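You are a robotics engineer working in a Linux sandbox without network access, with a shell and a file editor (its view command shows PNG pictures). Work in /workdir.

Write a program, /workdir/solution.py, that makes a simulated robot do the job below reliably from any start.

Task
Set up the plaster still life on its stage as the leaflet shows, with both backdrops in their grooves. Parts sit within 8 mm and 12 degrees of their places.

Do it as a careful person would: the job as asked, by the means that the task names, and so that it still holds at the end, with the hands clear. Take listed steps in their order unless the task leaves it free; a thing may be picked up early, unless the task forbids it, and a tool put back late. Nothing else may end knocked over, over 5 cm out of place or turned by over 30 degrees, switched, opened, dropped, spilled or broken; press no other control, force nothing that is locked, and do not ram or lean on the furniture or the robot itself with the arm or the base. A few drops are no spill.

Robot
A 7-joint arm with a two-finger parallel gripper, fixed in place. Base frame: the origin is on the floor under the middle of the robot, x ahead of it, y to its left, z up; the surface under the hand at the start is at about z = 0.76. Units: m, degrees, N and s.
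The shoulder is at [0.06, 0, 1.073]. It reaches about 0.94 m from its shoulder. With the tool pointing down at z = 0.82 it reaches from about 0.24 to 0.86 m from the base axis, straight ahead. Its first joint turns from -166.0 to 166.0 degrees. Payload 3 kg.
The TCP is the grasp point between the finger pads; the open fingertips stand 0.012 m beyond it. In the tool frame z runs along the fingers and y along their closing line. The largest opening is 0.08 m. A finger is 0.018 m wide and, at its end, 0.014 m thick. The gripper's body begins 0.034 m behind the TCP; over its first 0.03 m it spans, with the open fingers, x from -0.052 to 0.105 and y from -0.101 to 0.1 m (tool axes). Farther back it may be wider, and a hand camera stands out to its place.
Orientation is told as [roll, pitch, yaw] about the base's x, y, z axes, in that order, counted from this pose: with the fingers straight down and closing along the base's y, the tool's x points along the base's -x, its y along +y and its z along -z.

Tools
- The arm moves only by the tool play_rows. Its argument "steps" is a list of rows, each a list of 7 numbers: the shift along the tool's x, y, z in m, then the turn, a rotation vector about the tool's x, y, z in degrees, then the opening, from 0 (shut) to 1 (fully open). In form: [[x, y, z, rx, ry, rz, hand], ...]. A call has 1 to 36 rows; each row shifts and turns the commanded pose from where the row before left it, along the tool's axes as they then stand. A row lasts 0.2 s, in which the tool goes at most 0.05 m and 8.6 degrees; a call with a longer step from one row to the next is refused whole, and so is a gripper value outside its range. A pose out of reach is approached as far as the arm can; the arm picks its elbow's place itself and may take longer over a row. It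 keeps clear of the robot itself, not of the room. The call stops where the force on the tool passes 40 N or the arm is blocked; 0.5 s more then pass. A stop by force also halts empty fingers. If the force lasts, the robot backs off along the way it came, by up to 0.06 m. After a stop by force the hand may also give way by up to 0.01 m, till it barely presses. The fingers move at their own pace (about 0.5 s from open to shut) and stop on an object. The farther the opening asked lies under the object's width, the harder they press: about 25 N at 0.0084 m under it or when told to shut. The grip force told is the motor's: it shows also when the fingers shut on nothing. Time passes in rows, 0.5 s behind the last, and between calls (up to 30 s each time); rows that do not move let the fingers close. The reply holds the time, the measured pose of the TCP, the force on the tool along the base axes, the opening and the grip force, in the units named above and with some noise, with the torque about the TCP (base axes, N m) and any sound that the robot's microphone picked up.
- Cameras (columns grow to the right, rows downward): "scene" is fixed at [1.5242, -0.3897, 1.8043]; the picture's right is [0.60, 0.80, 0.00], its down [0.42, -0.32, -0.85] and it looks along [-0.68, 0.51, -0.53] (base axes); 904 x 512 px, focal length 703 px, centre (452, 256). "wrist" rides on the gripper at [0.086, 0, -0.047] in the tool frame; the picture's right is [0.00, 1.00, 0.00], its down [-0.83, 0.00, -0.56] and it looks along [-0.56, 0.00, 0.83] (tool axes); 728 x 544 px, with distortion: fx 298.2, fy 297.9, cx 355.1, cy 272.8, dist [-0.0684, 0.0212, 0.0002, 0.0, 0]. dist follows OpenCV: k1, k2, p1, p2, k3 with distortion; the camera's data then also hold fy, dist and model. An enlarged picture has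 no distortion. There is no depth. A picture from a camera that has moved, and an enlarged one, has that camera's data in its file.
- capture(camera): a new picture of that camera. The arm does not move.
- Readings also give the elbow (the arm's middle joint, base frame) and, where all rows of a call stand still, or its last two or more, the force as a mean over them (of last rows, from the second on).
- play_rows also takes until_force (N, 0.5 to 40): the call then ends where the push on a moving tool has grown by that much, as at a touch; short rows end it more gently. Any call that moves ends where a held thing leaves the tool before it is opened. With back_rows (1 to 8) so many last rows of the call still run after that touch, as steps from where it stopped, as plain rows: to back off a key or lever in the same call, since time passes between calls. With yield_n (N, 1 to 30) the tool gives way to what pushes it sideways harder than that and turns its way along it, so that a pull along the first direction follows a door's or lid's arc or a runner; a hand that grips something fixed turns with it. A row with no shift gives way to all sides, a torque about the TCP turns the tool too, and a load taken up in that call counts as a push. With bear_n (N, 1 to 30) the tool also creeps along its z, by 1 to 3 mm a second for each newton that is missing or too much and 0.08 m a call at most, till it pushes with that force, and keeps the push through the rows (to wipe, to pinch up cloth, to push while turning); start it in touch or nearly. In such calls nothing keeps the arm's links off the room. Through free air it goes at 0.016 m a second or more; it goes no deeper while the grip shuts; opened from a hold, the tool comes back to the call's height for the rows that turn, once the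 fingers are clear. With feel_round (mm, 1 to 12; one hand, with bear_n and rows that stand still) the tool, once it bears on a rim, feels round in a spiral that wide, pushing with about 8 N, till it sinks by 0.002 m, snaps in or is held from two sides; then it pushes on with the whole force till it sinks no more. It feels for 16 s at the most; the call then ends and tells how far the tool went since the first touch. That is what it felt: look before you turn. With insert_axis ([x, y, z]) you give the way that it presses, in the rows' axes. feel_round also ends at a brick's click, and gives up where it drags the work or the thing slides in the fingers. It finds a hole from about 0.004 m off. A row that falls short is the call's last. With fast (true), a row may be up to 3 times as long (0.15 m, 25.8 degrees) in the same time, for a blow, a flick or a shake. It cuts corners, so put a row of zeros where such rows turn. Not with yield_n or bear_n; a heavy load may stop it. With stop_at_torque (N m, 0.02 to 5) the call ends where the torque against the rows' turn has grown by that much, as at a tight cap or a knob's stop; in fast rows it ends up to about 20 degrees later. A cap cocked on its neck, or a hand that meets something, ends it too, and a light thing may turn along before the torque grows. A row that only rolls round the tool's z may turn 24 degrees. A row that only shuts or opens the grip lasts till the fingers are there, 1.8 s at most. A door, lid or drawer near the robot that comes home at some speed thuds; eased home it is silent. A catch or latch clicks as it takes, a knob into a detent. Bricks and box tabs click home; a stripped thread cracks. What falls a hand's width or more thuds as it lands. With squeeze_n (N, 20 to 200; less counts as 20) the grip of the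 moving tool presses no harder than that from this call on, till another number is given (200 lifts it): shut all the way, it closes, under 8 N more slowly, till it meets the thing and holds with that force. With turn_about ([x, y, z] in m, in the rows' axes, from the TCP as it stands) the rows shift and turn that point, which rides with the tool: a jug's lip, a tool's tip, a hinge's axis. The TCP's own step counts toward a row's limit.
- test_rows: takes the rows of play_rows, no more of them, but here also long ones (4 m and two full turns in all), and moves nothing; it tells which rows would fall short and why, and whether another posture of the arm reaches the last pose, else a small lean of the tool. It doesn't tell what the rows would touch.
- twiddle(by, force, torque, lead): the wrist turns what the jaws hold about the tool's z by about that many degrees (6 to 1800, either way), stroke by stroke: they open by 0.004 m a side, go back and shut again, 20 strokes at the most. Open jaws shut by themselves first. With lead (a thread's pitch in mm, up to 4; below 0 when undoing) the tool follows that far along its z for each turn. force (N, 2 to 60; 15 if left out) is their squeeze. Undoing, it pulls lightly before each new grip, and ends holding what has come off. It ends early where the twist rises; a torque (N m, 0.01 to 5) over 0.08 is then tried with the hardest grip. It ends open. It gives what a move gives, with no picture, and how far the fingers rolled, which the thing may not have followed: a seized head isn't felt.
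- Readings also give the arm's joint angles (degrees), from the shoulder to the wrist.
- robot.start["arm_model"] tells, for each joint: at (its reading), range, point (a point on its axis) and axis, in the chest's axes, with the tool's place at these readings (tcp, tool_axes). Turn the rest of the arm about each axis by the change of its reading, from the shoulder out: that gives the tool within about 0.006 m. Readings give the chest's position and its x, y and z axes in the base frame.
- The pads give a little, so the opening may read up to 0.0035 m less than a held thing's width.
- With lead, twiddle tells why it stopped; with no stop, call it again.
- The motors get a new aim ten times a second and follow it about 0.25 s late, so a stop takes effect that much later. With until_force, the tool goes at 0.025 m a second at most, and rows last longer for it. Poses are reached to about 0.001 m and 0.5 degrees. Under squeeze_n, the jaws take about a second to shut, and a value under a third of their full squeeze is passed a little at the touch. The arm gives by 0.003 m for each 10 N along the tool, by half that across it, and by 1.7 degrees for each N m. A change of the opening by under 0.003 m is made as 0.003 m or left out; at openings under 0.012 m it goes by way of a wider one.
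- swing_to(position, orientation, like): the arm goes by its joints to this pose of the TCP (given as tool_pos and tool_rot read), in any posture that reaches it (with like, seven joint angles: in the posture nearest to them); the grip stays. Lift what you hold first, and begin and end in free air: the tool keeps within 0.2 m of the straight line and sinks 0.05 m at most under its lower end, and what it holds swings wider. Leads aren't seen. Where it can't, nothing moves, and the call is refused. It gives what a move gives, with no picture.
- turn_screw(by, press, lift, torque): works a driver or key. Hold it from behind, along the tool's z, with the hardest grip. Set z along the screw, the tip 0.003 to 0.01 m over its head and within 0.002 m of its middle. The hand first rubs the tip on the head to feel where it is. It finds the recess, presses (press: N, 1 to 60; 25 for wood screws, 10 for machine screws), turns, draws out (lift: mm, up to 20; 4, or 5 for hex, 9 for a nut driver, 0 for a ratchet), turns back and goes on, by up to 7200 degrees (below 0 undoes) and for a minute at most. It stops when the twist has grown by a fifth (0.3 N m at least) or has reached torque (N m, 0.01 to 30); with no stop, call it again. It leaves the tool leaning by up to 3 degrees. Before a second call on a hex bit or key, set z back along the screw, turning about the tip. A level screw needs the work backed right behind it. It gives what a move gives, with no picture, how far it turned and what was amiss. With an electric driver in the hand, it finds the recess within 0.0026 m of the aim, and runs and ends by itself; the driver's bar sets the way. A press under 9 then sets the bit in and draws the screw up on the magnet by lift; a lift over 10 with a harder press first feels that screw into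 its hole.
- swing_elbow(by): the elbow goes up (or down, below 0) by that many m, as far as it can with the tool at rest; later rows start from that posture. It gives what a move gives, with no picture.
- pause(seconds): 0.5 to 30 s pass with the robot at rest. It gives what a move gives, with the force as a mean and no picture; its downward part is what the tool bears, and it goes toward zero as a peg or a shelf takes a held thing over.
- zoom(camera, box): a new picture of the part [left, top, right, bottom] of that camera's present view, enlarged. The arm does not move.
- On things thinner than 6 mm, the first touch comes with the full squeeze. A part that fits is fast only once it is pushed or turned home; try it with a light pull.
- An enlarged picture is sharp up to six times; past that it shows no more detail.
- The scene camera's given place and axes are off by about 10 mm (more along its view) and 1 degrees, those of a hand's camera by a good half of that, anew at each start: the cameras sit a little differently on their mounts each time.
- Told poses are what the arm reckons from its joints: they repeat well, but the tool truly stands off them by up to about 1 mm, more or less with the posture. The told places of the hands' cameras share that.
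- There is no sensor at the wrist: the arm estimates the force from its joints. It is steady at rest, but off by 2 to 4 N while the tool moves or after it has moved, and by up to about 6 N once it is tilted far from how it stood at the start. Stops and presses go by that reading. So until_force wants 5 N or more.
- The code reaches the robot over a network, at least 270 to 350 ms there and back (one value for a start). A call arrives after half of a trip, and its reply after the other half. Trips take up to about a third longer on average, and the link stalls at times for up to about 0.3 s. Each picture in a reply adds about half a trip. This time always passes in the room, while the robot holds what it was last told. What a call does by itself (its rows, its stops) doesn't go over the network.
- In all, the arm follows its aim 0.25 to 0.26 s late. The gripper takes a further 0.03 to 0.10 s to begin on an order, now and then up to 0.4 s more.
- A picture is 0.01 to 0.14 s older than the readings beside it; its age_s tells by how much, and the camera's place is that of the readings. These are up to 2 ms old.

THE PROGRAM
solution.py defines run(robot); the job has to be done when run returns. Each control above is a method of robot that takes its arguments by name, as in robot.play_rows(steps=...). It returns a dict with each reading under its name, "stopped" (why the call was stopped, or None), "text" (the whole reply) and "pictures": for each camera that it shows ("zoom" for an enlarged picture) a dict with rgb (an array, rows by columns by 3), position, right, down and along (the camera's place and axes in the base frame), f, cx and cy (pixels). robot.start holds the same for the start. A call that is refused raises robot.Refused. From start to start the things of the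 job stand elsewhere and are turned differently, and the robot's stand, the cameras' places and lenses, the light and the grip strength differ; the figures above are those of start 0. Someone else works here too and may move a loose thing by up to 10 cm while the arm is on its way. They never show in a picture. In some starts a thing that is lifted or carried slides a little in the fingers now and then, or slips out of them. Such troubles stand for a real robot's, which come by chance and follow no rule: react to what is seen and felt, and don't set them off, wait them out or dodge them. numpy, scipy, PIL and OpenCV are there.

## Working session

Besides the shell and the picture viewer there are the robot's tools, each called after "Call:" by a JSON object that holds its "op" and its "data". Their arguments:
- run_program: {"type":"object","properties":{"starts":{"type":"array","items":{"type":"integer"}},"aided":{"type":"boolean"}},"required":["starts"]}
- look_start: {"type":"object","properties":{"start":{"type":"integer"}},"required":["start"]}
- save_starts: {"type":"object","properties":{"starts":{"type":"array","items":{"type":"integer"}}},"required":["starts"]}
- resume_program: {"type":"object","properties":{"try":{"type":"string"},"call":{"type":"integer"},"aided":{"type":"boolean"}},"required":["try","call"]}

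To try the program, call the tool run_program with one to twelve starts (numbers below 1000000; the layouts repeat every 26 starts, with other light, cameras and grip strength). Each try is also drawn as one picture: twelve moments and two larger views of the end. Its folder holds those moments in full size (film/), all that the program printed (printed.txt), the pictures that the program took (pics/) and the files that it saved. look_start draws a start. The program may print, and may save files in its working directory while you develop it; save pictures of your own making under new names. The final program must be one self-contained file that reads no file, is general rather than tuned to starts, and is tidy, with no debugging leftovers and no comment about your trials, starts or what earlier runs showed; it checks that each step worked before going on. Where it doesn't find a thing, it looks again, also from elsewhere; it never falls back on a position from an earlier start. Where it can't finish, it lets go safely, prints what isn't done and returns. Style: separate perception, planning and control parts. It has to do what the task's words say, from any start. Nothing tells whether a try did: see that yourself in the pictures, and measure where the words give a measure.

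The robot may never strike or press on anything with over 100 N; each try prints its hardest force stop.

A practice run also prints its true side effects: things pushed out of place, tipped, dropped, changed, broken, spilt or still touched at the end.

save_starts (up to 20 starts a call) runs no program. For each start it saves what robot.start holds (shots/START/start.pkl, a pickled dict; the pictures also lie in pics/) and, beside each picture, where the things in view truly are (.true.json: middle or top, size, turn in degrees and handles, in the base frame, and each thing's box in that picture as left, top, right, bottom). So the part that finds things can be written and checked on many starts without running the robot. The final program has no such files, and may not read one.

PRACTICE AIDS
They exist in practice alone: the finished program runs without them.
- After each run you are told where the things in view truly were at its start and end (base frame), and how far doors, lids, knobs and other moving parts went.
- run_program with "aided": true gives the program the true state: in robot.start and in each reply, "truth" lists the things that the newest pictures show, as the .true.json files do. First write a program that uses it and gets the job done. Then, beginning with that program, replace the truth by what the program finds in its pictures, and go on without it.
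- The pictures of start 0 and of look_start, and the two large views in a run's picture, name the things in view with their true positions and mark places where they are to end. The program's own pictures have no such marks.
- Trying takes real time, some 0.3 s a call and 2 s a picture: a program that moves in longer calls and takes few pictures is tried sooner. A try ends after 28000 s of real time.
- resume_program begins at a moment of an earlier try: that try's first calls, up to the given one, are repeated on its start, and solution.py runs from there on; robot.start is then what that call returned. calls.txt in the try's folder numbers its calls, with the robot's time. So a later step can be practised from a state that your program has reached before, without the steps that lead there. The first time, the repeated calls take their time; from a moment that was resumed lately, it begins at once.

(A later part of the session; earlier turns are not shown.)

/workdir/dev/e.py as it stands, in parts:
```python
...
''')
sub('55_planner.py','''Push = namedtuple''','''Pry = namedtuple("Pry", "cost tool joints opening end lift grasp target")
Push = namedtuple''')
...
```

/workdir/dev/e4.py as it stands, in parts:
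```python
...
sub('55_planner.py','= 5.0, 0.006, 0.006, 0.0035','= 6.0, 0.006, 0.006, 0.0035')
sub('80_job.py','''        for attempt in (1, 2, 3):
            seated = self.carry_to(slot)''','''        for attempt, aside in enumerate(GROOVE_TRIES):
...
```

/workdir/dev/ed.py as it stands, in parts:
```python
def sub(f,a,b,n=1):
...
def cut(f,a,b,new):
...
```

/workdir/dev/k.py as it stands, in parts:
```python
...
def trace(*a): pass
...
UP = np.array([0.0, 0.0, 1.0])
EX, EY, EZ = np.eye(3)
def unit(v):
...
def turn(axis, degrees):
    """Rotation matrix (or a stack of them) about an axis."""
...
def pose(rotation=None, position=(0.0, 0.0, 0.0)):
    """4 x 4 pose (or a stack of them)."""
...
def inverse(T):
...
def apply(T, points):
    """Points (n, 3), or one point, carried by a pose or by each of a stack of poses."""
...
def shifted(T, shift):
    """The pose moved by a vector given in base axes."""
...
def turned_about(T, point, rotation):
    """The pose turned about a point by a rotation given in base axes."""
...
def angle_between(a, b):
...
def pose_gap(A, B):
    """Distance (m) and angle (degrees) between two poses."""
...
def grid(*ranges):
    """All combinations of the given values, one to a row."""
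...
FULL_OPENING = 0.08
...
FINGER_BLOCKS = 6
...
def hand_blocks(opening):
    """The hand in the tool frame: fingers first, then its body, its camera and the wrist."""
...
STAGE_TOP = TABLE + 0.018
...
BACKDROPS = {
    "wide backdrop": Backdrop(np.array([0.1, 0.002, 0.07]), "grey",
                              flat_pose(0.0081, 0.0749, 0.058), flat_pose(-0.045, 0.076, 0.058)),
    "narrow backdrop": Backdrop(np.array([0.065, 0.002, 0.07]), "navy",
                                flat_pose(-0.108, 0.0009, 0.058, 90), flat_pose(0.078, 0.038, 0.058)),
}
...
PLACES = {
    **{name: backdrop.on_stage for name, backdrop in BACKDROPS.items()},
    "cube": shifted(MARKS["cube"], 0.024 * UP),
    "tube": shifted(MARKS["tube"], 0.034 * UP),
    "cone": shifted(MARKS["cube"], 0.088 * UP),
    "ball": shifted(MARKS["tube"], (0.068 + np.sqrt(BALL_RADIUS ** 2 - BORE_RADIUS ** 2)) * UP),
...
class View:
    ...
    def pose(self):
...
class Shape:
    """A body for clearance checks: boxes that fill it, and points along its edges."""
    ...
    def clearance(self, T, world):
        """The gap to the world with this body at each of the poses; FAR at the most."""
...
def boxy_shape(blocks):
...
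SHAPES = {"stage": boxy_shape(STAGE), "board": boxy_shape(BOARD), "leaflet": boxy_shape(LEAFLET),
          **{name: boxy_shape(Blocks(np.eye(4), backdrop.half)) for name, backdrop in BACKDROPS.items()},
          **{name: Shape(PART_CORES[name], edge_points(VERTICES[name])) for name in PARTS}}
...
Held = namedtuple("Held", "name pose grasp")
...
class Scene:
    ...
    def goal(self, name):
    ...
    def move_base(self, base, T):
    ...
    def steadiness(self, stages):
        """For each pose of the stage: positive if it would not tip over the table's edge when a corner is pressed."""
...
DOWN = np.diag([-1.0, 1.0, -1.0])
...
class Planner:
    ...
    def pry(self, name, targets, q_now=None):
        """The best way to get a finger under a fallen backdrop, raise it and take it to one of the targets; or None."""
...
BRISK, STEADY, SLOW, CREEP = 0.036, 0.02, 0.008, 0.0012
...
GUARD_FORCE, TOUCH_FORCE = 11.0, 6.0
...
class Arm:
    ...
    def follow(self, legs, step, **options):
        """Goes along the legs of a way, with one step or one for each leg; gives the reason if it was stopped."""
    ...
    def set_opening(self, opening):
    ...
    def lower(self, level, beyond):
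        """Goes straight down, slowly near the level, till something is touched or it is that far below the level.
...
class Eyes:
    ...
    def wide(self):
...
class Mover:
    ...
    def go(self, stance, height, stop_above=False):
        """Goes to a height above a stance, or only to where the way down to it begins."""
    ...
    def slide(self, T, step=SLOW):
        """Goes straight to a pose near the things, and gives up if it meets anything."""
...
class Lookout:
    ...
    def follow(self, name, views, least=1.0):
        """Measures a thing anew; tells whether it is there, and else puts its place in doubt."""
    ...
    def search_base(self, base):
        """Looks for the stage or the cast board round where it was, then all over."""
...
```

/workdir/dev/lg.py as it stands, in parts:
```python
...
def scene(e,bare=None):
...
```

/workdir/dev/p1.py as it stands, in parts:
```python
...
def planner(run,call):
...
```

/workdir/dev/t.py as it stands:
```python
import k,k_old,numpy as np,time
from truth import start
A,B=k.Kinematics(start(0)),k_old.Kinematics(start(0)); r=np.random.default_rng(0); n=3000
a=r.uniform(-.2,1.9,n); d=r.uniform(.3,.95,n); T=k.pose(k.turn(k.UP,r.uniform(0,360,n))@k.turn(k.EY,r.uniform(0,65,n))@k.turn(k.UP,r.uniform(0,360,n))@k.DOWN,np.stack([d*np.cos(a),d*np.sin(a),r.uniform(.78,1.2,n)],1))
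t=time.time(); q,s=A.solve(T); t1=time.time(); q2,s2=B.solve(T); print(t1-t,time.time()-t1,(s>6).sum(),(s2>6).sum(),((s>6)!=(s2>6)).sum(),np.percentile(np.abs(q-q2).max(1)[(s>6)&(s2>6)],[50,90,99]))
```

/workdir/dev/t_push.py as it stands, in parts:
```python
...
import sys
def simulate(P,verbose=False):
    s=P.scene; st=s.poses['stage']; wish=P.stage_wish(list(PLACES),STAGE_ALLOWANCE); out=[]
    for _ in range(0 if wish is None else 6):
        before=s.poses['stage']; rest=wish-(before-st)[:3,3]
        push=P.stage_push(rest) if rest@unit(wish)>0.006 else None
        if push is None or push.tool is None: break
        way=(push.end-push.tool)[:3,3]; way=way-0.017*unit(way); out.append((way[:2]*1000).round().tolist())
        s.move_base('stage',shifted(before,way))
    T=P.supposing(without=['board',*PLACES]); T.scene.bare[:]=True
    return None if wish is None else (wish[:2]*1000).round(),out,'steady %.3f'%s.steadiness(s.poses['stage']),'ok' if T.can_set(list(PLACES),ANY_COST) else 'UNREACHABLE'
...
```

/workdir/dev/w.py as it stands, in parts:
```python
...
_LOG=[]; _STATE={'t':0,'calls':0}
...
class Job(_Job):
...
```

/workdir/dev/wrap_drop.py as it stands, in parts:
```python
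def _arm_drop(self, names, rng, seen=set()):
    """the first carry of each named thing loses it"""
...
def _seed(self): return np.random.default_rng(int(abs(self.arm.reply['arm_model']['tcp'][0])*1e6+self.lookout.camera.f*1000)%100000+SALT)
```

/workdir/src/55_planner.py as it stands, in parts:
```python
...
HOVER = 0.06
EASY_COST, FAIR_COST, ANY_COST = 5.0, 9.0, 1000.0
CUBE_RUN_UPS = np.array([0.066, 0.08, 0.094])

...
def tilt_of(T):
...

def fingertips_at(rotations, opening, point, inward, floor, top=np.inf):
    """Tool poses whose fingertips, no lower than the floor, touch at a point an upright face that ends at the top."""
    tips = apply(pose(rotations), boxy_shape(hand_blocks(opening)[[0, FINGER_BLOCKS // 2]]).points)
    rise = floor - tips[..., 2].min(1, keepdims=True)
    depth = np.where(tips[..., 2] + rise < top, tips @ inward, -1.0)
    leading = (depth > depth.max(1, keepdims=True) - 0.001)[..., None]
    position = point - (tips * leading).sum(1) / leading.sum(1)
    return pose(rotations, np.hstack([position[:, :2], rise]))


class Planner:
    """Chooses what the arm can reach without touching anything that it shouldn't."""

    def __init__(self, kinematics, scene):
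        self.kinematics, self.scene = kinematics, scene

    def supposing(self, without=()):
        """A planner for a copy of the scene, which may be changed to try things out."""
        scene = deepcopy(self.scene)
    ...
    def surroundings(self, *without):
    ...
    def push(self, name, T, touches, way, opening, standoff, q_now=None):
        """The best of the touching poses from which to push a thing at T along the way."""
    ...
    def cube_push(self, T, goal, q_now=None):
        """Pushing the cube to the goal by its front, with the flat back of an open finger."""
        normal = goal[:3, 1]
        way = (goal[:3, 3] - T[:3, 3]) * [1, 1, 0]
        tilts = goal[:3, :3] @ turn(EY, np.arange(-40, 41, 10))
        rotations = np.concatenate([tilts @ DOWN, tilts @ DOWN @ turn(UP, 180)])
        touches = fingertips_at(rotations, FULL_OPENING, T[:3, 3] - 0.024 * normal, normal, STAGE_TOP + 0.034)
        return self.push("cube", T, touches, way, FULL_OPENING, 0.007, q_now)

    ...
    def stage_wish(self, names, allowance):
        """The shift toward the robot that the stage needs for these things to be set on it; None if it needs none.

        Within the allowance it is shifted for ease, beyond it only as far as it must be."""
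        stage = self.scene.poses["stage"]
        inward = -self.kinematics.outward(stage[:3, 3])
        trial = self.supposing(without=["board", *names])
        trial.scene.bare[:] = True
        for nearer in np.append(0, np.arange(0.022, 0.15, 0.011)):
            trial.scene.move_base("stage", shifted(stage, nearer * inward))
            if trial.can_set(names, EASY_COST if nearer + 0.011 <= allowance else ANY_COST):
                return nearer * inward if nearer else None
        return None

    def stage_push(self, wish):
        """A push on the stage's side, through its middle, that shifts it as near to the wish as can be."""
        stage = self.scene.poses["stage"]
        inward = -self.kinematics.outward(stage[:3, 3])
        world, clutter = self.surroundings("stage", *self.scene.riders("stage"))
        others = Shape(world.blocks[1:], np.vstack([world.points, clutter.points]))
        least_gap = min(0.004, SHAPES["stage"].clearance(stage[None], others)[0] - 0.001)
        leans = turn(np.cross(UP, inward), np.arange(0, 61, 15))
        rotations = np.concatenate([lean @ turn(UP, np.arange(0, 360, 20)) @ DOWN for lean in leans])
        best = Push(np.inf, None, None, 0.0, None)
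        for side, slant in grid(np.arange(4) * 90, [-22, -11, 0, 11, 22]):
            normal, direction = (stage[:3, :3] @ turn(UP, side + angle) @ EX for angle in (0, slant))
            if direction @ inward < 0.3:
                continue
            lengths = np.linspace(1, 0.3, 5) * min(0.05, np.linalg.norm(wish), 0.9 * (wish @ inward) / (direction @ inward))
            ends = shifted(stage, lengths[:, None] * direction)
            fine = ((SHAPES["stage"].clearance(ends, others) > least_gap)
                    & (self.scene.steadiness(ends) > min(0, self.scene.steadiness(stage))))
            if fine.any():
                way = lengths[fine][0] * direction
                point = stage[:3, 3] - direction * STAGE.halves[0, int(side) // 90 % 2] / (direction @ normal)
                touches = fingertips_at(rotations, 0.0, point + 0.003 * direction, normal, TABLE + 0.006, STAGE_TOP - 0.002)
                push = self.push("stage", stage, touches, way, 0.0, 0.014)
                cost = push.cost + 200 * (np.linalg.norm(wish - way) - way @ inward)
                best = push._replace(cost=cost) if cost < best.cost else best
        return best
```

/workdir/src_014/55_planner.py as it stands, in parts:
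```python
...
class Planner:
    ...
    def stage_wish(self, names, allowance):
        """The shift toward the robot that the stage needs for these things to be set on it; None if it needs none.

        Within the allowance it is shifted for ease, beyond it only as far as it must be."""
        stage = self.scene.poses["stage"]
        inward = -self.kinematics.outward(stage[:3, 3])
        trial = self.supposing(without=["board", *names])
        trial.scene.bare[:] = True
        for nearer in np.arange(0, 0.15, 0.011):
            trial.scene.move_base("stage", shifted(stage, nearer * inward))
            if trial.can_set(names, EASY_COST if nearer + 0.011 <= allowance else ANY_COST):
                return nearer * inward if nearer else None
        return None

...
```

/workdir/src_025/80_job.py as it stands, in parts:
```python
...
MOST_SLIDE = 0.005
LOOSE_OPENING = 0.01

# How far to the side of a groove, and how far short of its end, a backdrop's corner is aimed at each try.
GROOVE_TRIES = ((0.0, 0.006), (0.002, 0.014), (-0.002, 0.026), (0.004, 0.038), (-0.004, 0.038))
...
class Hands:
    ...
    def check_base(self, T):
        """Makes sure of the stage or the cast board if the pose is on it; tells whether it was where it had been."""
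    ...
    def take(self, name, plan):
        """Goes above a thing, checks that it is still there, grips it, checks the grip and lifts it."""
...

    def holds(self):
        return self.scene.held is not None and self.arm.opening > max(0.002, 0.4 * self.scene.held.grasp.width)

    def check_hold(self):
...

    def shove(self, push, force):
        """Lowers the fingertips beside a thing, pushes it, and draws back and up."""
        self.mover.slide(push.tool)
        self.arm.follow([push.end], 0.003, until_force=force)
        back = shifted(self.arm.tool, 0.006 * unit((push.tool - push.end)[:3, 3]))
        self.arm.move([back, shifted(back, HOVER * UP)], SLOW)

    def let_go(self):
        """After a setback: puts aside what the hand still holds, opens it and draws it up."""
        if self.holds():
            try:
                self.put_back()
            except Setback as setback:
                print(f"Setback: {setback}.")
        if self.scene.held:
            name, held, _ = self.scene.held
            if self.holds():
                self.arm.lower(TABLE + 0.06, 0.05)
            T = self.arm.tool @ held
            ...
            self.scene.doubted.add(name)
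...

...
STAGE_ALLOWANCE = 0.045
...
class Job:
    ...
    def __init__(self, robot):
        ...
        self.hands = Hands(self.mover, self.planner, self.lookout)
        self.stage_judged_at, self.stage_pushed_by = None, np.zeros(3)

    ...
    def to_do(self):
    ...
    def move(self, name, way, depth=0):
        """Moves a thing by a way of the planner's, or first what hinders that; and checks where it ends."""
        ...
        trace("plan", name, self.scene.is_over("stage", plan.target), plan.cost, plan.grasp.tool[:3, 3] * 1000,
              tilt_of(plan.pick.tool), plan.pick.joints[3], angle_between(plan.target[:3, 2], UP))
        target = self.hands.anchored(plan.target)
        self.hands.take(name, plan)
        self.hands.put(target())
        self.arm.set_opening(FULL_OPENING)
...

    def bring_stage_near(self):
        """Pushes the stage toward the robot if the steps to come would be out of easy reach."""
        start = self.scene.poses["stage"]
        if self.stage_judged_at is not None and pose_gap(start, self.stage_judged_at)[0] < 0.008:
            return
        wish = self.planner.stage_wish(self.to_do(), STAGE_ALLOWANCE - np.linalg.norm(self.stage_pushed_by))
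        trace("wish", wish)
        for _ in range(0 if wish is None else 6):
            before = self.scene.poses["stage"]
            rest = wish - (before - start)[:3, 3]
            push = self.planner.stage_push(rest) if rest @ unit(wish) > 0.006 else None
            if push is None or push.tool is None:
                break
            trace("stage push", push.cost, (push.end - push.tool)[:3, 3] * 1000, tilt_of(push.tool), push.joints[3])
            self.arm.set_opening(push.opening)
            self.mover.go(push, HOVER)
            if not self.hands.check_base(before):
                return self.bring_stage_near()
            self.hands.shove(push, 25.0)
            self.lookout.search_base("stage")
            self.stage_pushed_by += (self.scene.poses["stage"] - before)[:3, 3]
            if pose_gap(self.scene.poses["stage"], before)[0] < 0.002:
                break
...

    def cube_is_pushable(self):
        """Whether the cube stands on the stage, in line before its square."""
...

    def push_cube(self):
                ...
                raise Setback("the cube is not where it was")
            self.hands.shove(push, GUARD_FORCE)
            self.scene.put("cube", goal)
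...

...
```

```bash
cd /workdir; for s in 3 5 13 18; do grep -v PRINT runs/026_start$s/trace.txt; done
```

```text
  10   29s drag narr 0 25 0 0 True z 0.0207 [-0.5,-0.4,2.6] [11.3,1.,16.1] None want [-14.7,-2.9,0.] went [-4.4,-0.1,-1.4] got [-7.,-1.,0.] 0
  17   44s drag narr 0 25 45 0 True z 51.3 [0.5,0.3,2.7] [8.7,1.,12.8] None want [-14.7,-2.9,0.] went [-7.5,-2.6,-4.9] got [0.,0.,0.] 0
  23   62s drag narr 0.8 25 0 40 True z -0.679 [-0.5,-2.,2.8] [2.7,0.1,16.7] None want [-9.4,-11.7,0.] went [-3.7,-8.3,-0.8] got [-5.,-8.,0.] 1
  29   82s drag narr 0.8 25 45 40 True z -0.498 [-0.4,-2.1,2.] [8.3,8.,14.6] None want [-9.2,-11.8,0.] went [-2.9,-3.1,-0.6] got [-6.,-5.,0.] 0
  35  102s drag narr 0 15 0 0 True z -0.32 [-0.4,-0.5,1.9] [14.9,2.,17.5] None want [-14.7,-3.1,0.] went [-3.6,-0.2,-0.4] got [-12.,-1.,0.] 1
  41  124s drag narr 0.9 25 45 70 True z -0.598 [-0.5,-2.1,1.3] [1.1,10.8,15.1] None want [-1.8,-14.9,0.] went [-1.2,-3.6,-0.3] got [-2.,-5.,0.] 1
  41  124s real 153 cpu 3.22
  10   29s drag wide 0 25 0 0 True z -1.78 [-1.7,2.6,-0.7] [0.5,16.7,18.] None want [-1.3,-14.9,0.] went [-0.3,-1.,-0.1] got [0.,-9.,0.] 0
  16   48s drag wide 0 25 45 0 True z -2.1 [-1.2,2.8,-0.4] [1.7,17.6,18.3] None want [-1.3,-14.9,0.] went [-0.4,-2.5,0.] got [2.,-9.,0.] -2
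  20   60s STOP stopped in row 2: the force on the tool passed its limit at 40 N (the readings are from af
  22   64s drag wide 0.8 25 0 40 True z -0.0793 [-0.8,1.4,0.] [-1.4,2.3,-0.3] stopped in row 2: the force on the tool passed its limit at 40 N (the readings are from af want [-11.,-10.2,0.] went [-1.,0.9,-1.4] got [0.,0.,0.] 0
  28   80s drag wide 0.8 25 45 40 True z 0.102 [-1.7,1.9,-0.6] [9.2,12.6,15.9] None want [-11.,-10.2,0.] went [-1.,-0.3,-0.5] got [-4.,-4.,0.] 0
  34   97s drag wide 0 15 0 0 True z -1.22 [0.1,3.2,-0.7] [0.6,19.4,18.7] None want [-1.8,-14.9,0.] went [-0.4,-1.4,0.3] got [-1.,-11.,0.] 0
  40  115s drag wide 0.9 25 45 70 True z -0.298 [-0.6,2.8,-0.7] [11.5,5.,19.2] None want [-14.6,-3.4,0.] went [-1.8,0.5,-1.3] got [-8.,-4.,0.] 0
  40  115s real 137 cpu 2.92
  10   28s drag narr 0 25 0 0 True z -2.08 [0.8,-1.4,2.8] [5.8,-3.,18.9] None want [-14.9,1.8,0.] went [-7.9,2.5,-0.2] got [-8.,3.,0.] 1
  17   43s drag narr 0 25 45 0 True z 46.5 [0.8,-0.9,2.7] [8.4,-1.2,15.] None want [-14.9,1.6,0.] went [-5.2,0.6,-3.1] got [0.,0.,0.] 0
  24   60s drag narr 0.8 25 0 40 True z 25.5 [-0.5,-0.6,2.1] [7.,3.5,12.5] None want [-12.4,-8.4,0.] went [-5.5,-7.5,-3.5] got [0.,0.,0.] 0
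  31   80s drag narr 0.8 25 45 40 True z 9.7 [0.8,0.5,4.2] [2.3,1.5,13.8] None want [-12.4,-8.4,0.] went [-9.8,-6.4,-1.] got [0.,0.,0.] 0
  37  100s drag narr 0 15 0 0 True z -1.42 [0.2,-0.5,2.9] [3.1,-0.9,17.5] None want [-14.9,1.6,0.] went [-9.,3.1,0.] got [-8.,3.,0.] 0
  44  120s drag narr 0.9 25 45 70 True z 23.1 [2.,1.1,4.1] [4.8,3.7,13.] None want [-6.6,-13.5,0.] went [-5.9,-10.,-2.6] got [0.,0.,0.] 0
  44  120s real 170 cpu 3.19
  10   28s drag wide 0 25 0 0 True z 0.421 [0.7,-2.8,2.1] [-2.2,9.3,14.6] None want [3.4,-14.6,0.] went [0.7,-4.6,-0.2] got [0.,-2.,0.] 0
  16   46s drag wide 0 25 45 0 True z -2 [0.7,-1.5,3.5] [-3.8,7.4,17.3] None want [3.4,-14.6,0.] went [0.9,-4.6,1.6] got [0.,-3.,0.] 0
  22   65s drag wide 0.8 25 0 40 True z -1.38 [0.6,-2.3,1.9] [7.5,9.2,14.2] None want [-6.8,-13.4,0.] went [-3.9,-4.5,0.1] got [-3.,-6.,0.] 1
  28   82s drag wide 0.8 25 45 40 True z -1.6 [-0.5,-1.4,1.6] [6.9,10.8,15.3] None want [-6.6,-13.5,0.] went [-1.3,-2.3,0.] got [-3.,-6.,0.] 1
  34   99s drag wide 0 15 0 0 True z -0.82 [-1.8,-2.4,2.2] [-3.,2.1,18.8] None want [3.9,-14.5,0.] went [3.4,-8.3,-0.3] got [4.,-9.,0.] 0
  40  117s drag wide 0.9 25 45 70 True z -1.4 [-0.8,-2.1,0.9] [11.7,7.1,15.3] None want [-12.3,-8.6,0.] went [-3.,-2.5,0.1] got [-7.,-7.,0.] -1
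  40  117s real 140 cpu 2.61
```

```bash
cd /workdir/dev; python - <<'E'
from ed import *
s=open('/workdir/src/55_planner.py').read()
i=s.index("    def stage_push(")
s=s[:i]+'''    def stage_pull(self, aim):
        """A pull, by a fingertip's corner in an empty groove, that brings the stage near to a pose; or None."""
        stage, riders = self.scene.poses["stage"], self.scene.riders("stage")
        wish = (aim - stage)[:3, 3]
        world, clutter = self.surroundings("stage", *riders)
        others = Shape(world.blocks[1:], np.vstack([world.points, clutter.points]))
        least_gap = min(0.004, SHAPES["stage"].clearance(stage[None], others)[0] - 0.001)
        options = []
        for name, share, heading in product(BACKDROPS.keys() - riders, np.linspace(-1, 1, 5), range(-75, 76, 15)):
            slot, direction = self.scene.goal(name), turn(UP, heading) @ unit(wish)
            lengthwise = direction @ slot[:3, 0]
            if abs(lengthwise) > 0.8 and share != np.sign(lengthwise):
                continue
            point = np.append(apply(slot, share * (BACKDROPS[name].half[0] - 0.005) * EX)[:2], STAGE_TOP)
            ways = np.outer(np.linspace(1, 0.25, 4), direction) * min(0.06, wish @ wish / (wish @ direction))
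            ends = dragged(stage, point, ways)
            fine = ((SHAPES["stage"].clearance(ends, others) > least_gap)
                    & (self.scene.steadiness(ends) > min(0, self.scene.steadiness(stage))))
            (miss, angle), gain = pose_gap(ends, aim), (ends - stage)[:, :3, 3] @ unit(wish)
            costs = np.where(fine & (gain > 0.005), 200 * (miss - 2 * gain) + (angle / 6) ** 2, np.inf)
            options.append((costs.min(), point, ways[np.argmin(costs)]))
        best, bound = None, ANY_COST
        for cost, point, way in sorted(options, key=lambda option: option[0]):
            if cost < bound:
                touches = fingertip_corner_at(point + PULL_HOVER * UP, unit(way))
                pull = self.push("stage", stage, touches, way + PULL_SLACK * unit(way), 0.0, 0.0)
                if cost + pull.cost < bound:
                    best, bound = pull, cost + pull.cost
        return best
'''
open('/workdir/src/55_planner.py','w').write(s)
cut('55_planner.py',"def fingertips_at(","class Planner:",'''def fingertip_points(rotations, opening):
    return apply(pose(rotations), boxy_shape(hand_blocks(opening)[[0, FINGER_BLOCKS // 2]]).points)


def fingertips_at(rotations, point, inward, floor):
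    """Tool poses whose open fingertips, no lower than the floor, touch an upright face at a point."""
    tips = fingertip_points(rotations, FULL_OPENING)
    depth = tips @ inward
    leading = (depth > depth.max(1, keepdims=True) - 0.001)[..., None]
    position = point - (tips * leading).sum(1) / leading.sum(1)
    return pose(rotations, np.column_stack([position[:, :2], floor - tips[..., 2].min(1)]))


def fingertip_corner_at(point, direction):
    """Poses of the shut tool, with the wrist leaning in the direction, whose lowest corner is at a point."""
    heading = np.degrees(np.arctan2(direction[1], direction[0]))
    lean, quarter, off = grid([20, 28], np.arange(45, 360, 90), [-15, 0, 15]).T
    rotations = turn(UP, heading) @ turn(EY, lean) @ turn(UP, quarter + off) @ DOWN
    tips = fingertip_points(rotations, 0.0)
    return pose(rotations, point - tips[np.arange(len(tips)), tips[..., 2].argmin(1)])


def dragged(T, point, ways):
    """The stage's poses when a point of it is drawn along each of the ways: it swings in behind the point."""
    lever = (point - T[:3, 3]) * [1, 1, 0]
    swing = np.degrees(np.cross(lever, ways)[:, 2] / (lever @ lever + 0.08 ** 2))
    return shifted(turned_about(T, point, turn(UP, swing)), ways)


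''')
sub('55_planner.py',"fingertips_at(rotations, FULL_OPENING, T[:3, 3]","fingertips_at(rotations, T[:3, 3]")
sub('55_planner.py',"CUBE_RUN_UPS =","PULL_HOVER, PULL_SLACK = 0.005, 0.004\nCUBE_RUN_UPS =")
sub('55_planner.py',"for nearer in np.append(0, np.arange(0.022, 0.15, 0.011)):","for nearer in np.arange(0, 0.15, 0.011):")
sub('55_planner.py',"return nearer * inward if nearer else None","return (nearer + 0.005) * inward if nearer else None")
cut('80_job.py',"    def bring_stage_near(","    def cube_is_pushable(",'''    def bring_stage_near(self):
        """Draws the stage toward the robot while the steps to come would be out of easy reach."""
        first = self.scene.poses["stage"]
        if self.stage_judged_at is not None and pose_gap(first, self.stage_judged_at)[0] < 0.008:
            return
        for _ in range(8):
            before = self.scene.poses["stage"]
            wish = self.planner.stage_wish(self.to_do(), STAGE_ALLOWANCE - np.linalg.norm(self.stage_drawn_by))
            trace("wish", wish)
            pull = None if wish is None else self.planner.stage_pull(pose(first[:3, :3], before[:3, 3] + wish))
            if pull is None:
                break
            trace("stage pull", pull.cost, (pull.end - pull.tool)[:3, 3] * 1000, tilt_of(pull.tool), pull.joints[3])
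            self.arm.set_opening(pull.opening)
            self.mover.go(pull, HOVER)
            if self.hands.check_base(before):
                self.hands.drag(pull)
                self.lookout.search_base("stage")
                self.stage_drawn_by += (self.scene.poses["stage"] - before)[:3, 3]
        self.stage_judged_at = self.scene.poses["stage"]

''')
sub('80_job.py',"self.stage_pushed_by","self.stage_drawn_by")
cut('80_job.py',"    def shove(","    def let_go(",'''    def shove(self, push):
        """Lowers the fingertips beside a thing, pushes it, and draws back and up."""
        self.mover.slide(push.tool)
        self.arm.follow([push.end], 0.003, until_force=GUARD_FORCE)
        back = shifted(self.arm.tool, 0.006 * unit((push.tool - push.end)[:3, 3]))
        self.arm.move([back, shifted(back, HOVER * UP)], SLOW)

    def drag(self, pull):
        """Sets a fingertip's corner into a groove, draws the stage along by it, and rises."""
        way = (pull.end - pull.tool)[:3, 3]
        self.mover.slide(shifted(pull.tool, 0.02 * UP))
        if self.arm.lower(pull.tool[2, 3] - PULL_HOVER, 0.006):
            trace("hooked", (self.arm.tool - pull.tool)[2, 3] * 1000 + 5, self.arm.force)
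            pressed = shifted(self.arm.tool, -PULL_PRESS * UP)
            stopped = self.arm.follow([pressed, shifted(pressed, way)], 0.003, until_force=PULL_FORCE)
            trace("drawn", stopped, self.arm.force)
        self.arm.move([shifted(self.arm.tool, HOVER * UP)], SLOW)

''')
sub('80_job.py',"self.hands.shove(push, GUARD_FORCE)","self.hands.shove(push)")
sub('80_job.py',"LOOSE_OPENING = 0.01\n","LOOSE_OPENING = 0.01\nPULL_PRESS, PULL_FORCE = 0.0015, 28.0\n")
E
sh mk.sh; python - <<'E'
s=open('t_push.py').read()
i=s.index('def simulate'); j=s.index("    T=P.supposing")
s=s[:i]+'''import k
_d=k.fingertip_corner_at; PT={}
def spy(point,direction):
    r=_d(point,direction)
    for T in r: PT[tuple(T[:2,3].round(6))]=point
    return r
k.fingertip_corner_at=spy
def simulate(P,verbose=False):
    s=P.scene; st=s.poses['stage']; out=[]; wish0=None
    for _ in range(8):
        before=s.poses['stage']; wish=P.stage_wish(list(PLACES),STAGE_ALLOWANCE-np.linalg.norm((before-st)[:3,3]))
        if wish0 is None: wish0=wish
        pull=None if wish is None else P.stage_pull(pose(st[:3,:3],before[:3,3]+wish))
        if pull is None: break
        way=(pull.end-pull.tool)[:3,3]; way=way-PULL_SLACK*unit(way); p=PT[tuple(pull.tool[:2,3].round(6))]
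        s.move_base('stage',dragged(before,p,way[None])[0]); out.append(((way[:2]*1000).round().tolist(),round(pull.cost,1)))
    wish=wish0; out.append('total %s %.0f deg'%(((s.poses['stage']-st)[:2,3]*1000).round(),pose_gap(st,s.poses['stage'])[1]))
'''+s[j:]
open('t_push.py','w').write(s)
E
(python t_push.py "[(0,0),(0.087,0.018),(0.04,0.04)]" 023_start1 023_start13 023_start31 > o0.txt 2>&1 &  python t_push.py "[(0,0),(0.087,0.018),(0.04,0.04)]" 023_start44 023_start45 023_start28 > o1.txt 2>&1; wait); cat o0.txt o1.txt
```

```text
023_start1 (0, 0) [-23. -30.] [([-23.0, -30.0], np.float64(1.4)), 'total [-24. -29.] 1 deg'] steady 0.002 ok 16s
023_start1 (0.087, 0.018) [-77. -85.] [([-40.0, -45.0], np.float64(0.2)), ([-54.0, -2.0], np.float64(1.4)), 'total [-79. -50.] 9 deg'] steady 0.007 ok 61s
023_start1 (0.04, 0.04) [-58. -73.] [([-24.0, -55.0], np.float64(0.2)), ([-41.0, -15.0], np.float64(0.8)), 'total [-63. -69.] 2 deg'] steady 0.002 ok 55s
023_start13 (0, 0) None ['total [0. 0.] 0 deg'] steady 0.078 ok 2s
023_start13 (0.087, 0.018) [-19. -20.] [([-30.0, -9.0], np.float64(0.2)), 'total [-29. -11.] 1 deg'] steady 0.086 ok 14s
023_start13 (0.04, 0.04) [-10. -12.] [([-23.0, -2.0], np.float64(0.2)), ([-17.0, -7.0], np.float64(0.2)), 'total [-38. -12.] 2 deg'] steady 0.112 ok 20s
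023_start31 (0, 0) [-32. -37.] [([-32.0, -37.0], np.float64(0.2)), 'total [-32. -37.] 0 deg'] steady 0.052 ok 5s
023_start31 (0.087, 0.018) [-72. -75.] [([-42.0, -43.0], np.float64(0.2)), ([-26.0, -27.0], np.float64(0.2)), 'total [-67. -72.] 1 deg'] steady 0.026 ok 35s
023_start31 (0.04, 0.04) [-61. -71.] [([-39.0, -45.0], np.float64(0.2)), ([-25.0, -29.0], np.float64(0.2)), 'total [-65. -74.] 1 deg'] steady 0.057 ok 17s
023_start44 (0, 0) [-20. -32.] [([-20.0, -32.0], np.float64(0.2)), 'total [-17. -34.] 2 deg'] steady 0.016 ok 11s
023_start44 (0.087, 0.018) [-54. -75.] [([-35.0, -49.0], np.float64(0.2)), ([-53.0, -9.0], np.float64(0.2)), 'total [-73. -73.] 10 deg'] steady 0.002 ok 57s
023_start44 (0.04, 0.04) [-50. -79.] [([-32.0, -51.0], np.float64(0.2)), ([-20.0, -19.0], np.float64(0.2)), 'total [-55. -68.] 1 deg'] steady 0.019 ok 50s
023_start45 (0, 0) [-28. -26.] [([-28.0, -26.0], np.float64(0.2)), 'total [-28. -26.] 0 deg'] steady 0.033 ok 8s
023_start45 (0.087, 0.018) [-72. -59.] [([-46.0, -38.0], np.float64(0.2)), ([-21.0, -17.0], np.float64(0.2)), 'total [-65. -58.] 2 deg'] steady 0.015 ok 21s
023_start45 (0.04, 0.04) [-44. -40.] [([-44.0, -40.0], np.float64(0.2)), 'total [-44. -41.] 0 deg'] steady 0.066 ok 11s
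023_start28 (0, 0) [ -8. -14.] [([-12.0, -12.0], np.float64(1.1)), 'total [-11. -12.] 1 deg'] steady 0.022 ok 4s
023_start28 (0.087, 0.018) [-28. -40.] [([-51.0, -24.0], np.float64(0.8)), ([-15.0, -23.0], np.float64(2.4)), 'total [-57. -34.] 6 deg'] steady 0.013 ok 35s
023_start28 (0.04, 0.04) [-26. -42.] [([-50.0, -27.0], np.float64(0.5)), ([-27.0, -28.0], np.float64(2.0)), 'total [-61. -42.] 4 deg'] steady 0.035 ok 37s
```

```bash
cd /workdir/dev; python - <<'E'
from ed import *
sub('80_job.py',"    def holds(self):",'''    def pry(self, name, plan):
        """Slides a finger under the rim of a fallen backdrop, grips it there and raises it."""
        self.arm.set_opening(plan.opening)
        self.mover.go(plan, HOVER)
        self.mover.slide(plan.tool)
        self.scene.doubted.add(name)
        self.mover.slide(plan.end, 0.003)
        self.arm.set_opening(0.0)
        trace("hook", self.arm.opening, self.arm.force)
        self.scene.held = Held(name, inverse(plan.grasp.tool), plan.grasp)
        del self.scene.poses[name]
        self.arm.move([plan.lift], 0.004)
        trace("pried", self.arm.opening, self.arm.force)
        self.check_hold()

    def holds(self):''')
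sub('80_job.py',"""              tilt_of(plan.pick.tool), plan.pick.joints[3], angle_between(plan.target[:3, 2], UP))""","""              tilt_of(plan.grasp.tool), type(plan).__name__, tilt_of((plan if isinstance(plan, Pry) else plan.pick).tool), angle_between(plan.target[:3, 2], UP))""")
sub('80_job.py',"        self.hands.take(name, plan)\n","        (self.hands.pry if isinstance(plan, Pry) else self.hands.take)(name, plan)\n")
E
cat > w1.py <<'E'
SALT=1
def _truth(self,name):
    self.lookout.eyes.wide()
    t=_LOG[-1]['truth']
    if isinstance(t,dict): t=[x for v in t.values() for x in (v if isinstance(v,list) else [])]
    return [x for x in t if isinstance(x,dict) and name in x.get('name','')]
_jrun=Job.run
def _drill(self):
    rng=_seed(self); name=list(BACKDROPS)[int(rng.random()<0.5)]; _arm_drop(self,[name],rng)
    survey=self.lookout.survey; todo=self.to_do; pry=self.hands.pry
    def first():
        survey(); self.bring_stage_near(); self.to_do=lambda:[n for n in todo() if n in BACKDROPS] if name in todo() else []
    def prying(n,plan):
        pry(n,plan); T=self.arm.tool@self.scene.held.pose
        for t in _truth(self,n): trace('INHAND off in tool',(np.array(t['centre'])-T[:3,3])@self.arm.tool[:3,:3]*1000,'tilt',t['tilt'],angle_between(T[:3,2],UP))
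    self.lookout.survey=first; self.lookout.inspect=lambda:None; self.hands.pry=prying
    globals()['MOST_SETBACKS']=3
    _jrun(self)
Job.run=_drill
E
cat wrap.py wrap_drop.py w1.py > w.py; sh x.sh w.py
```

```text
(no output)
```

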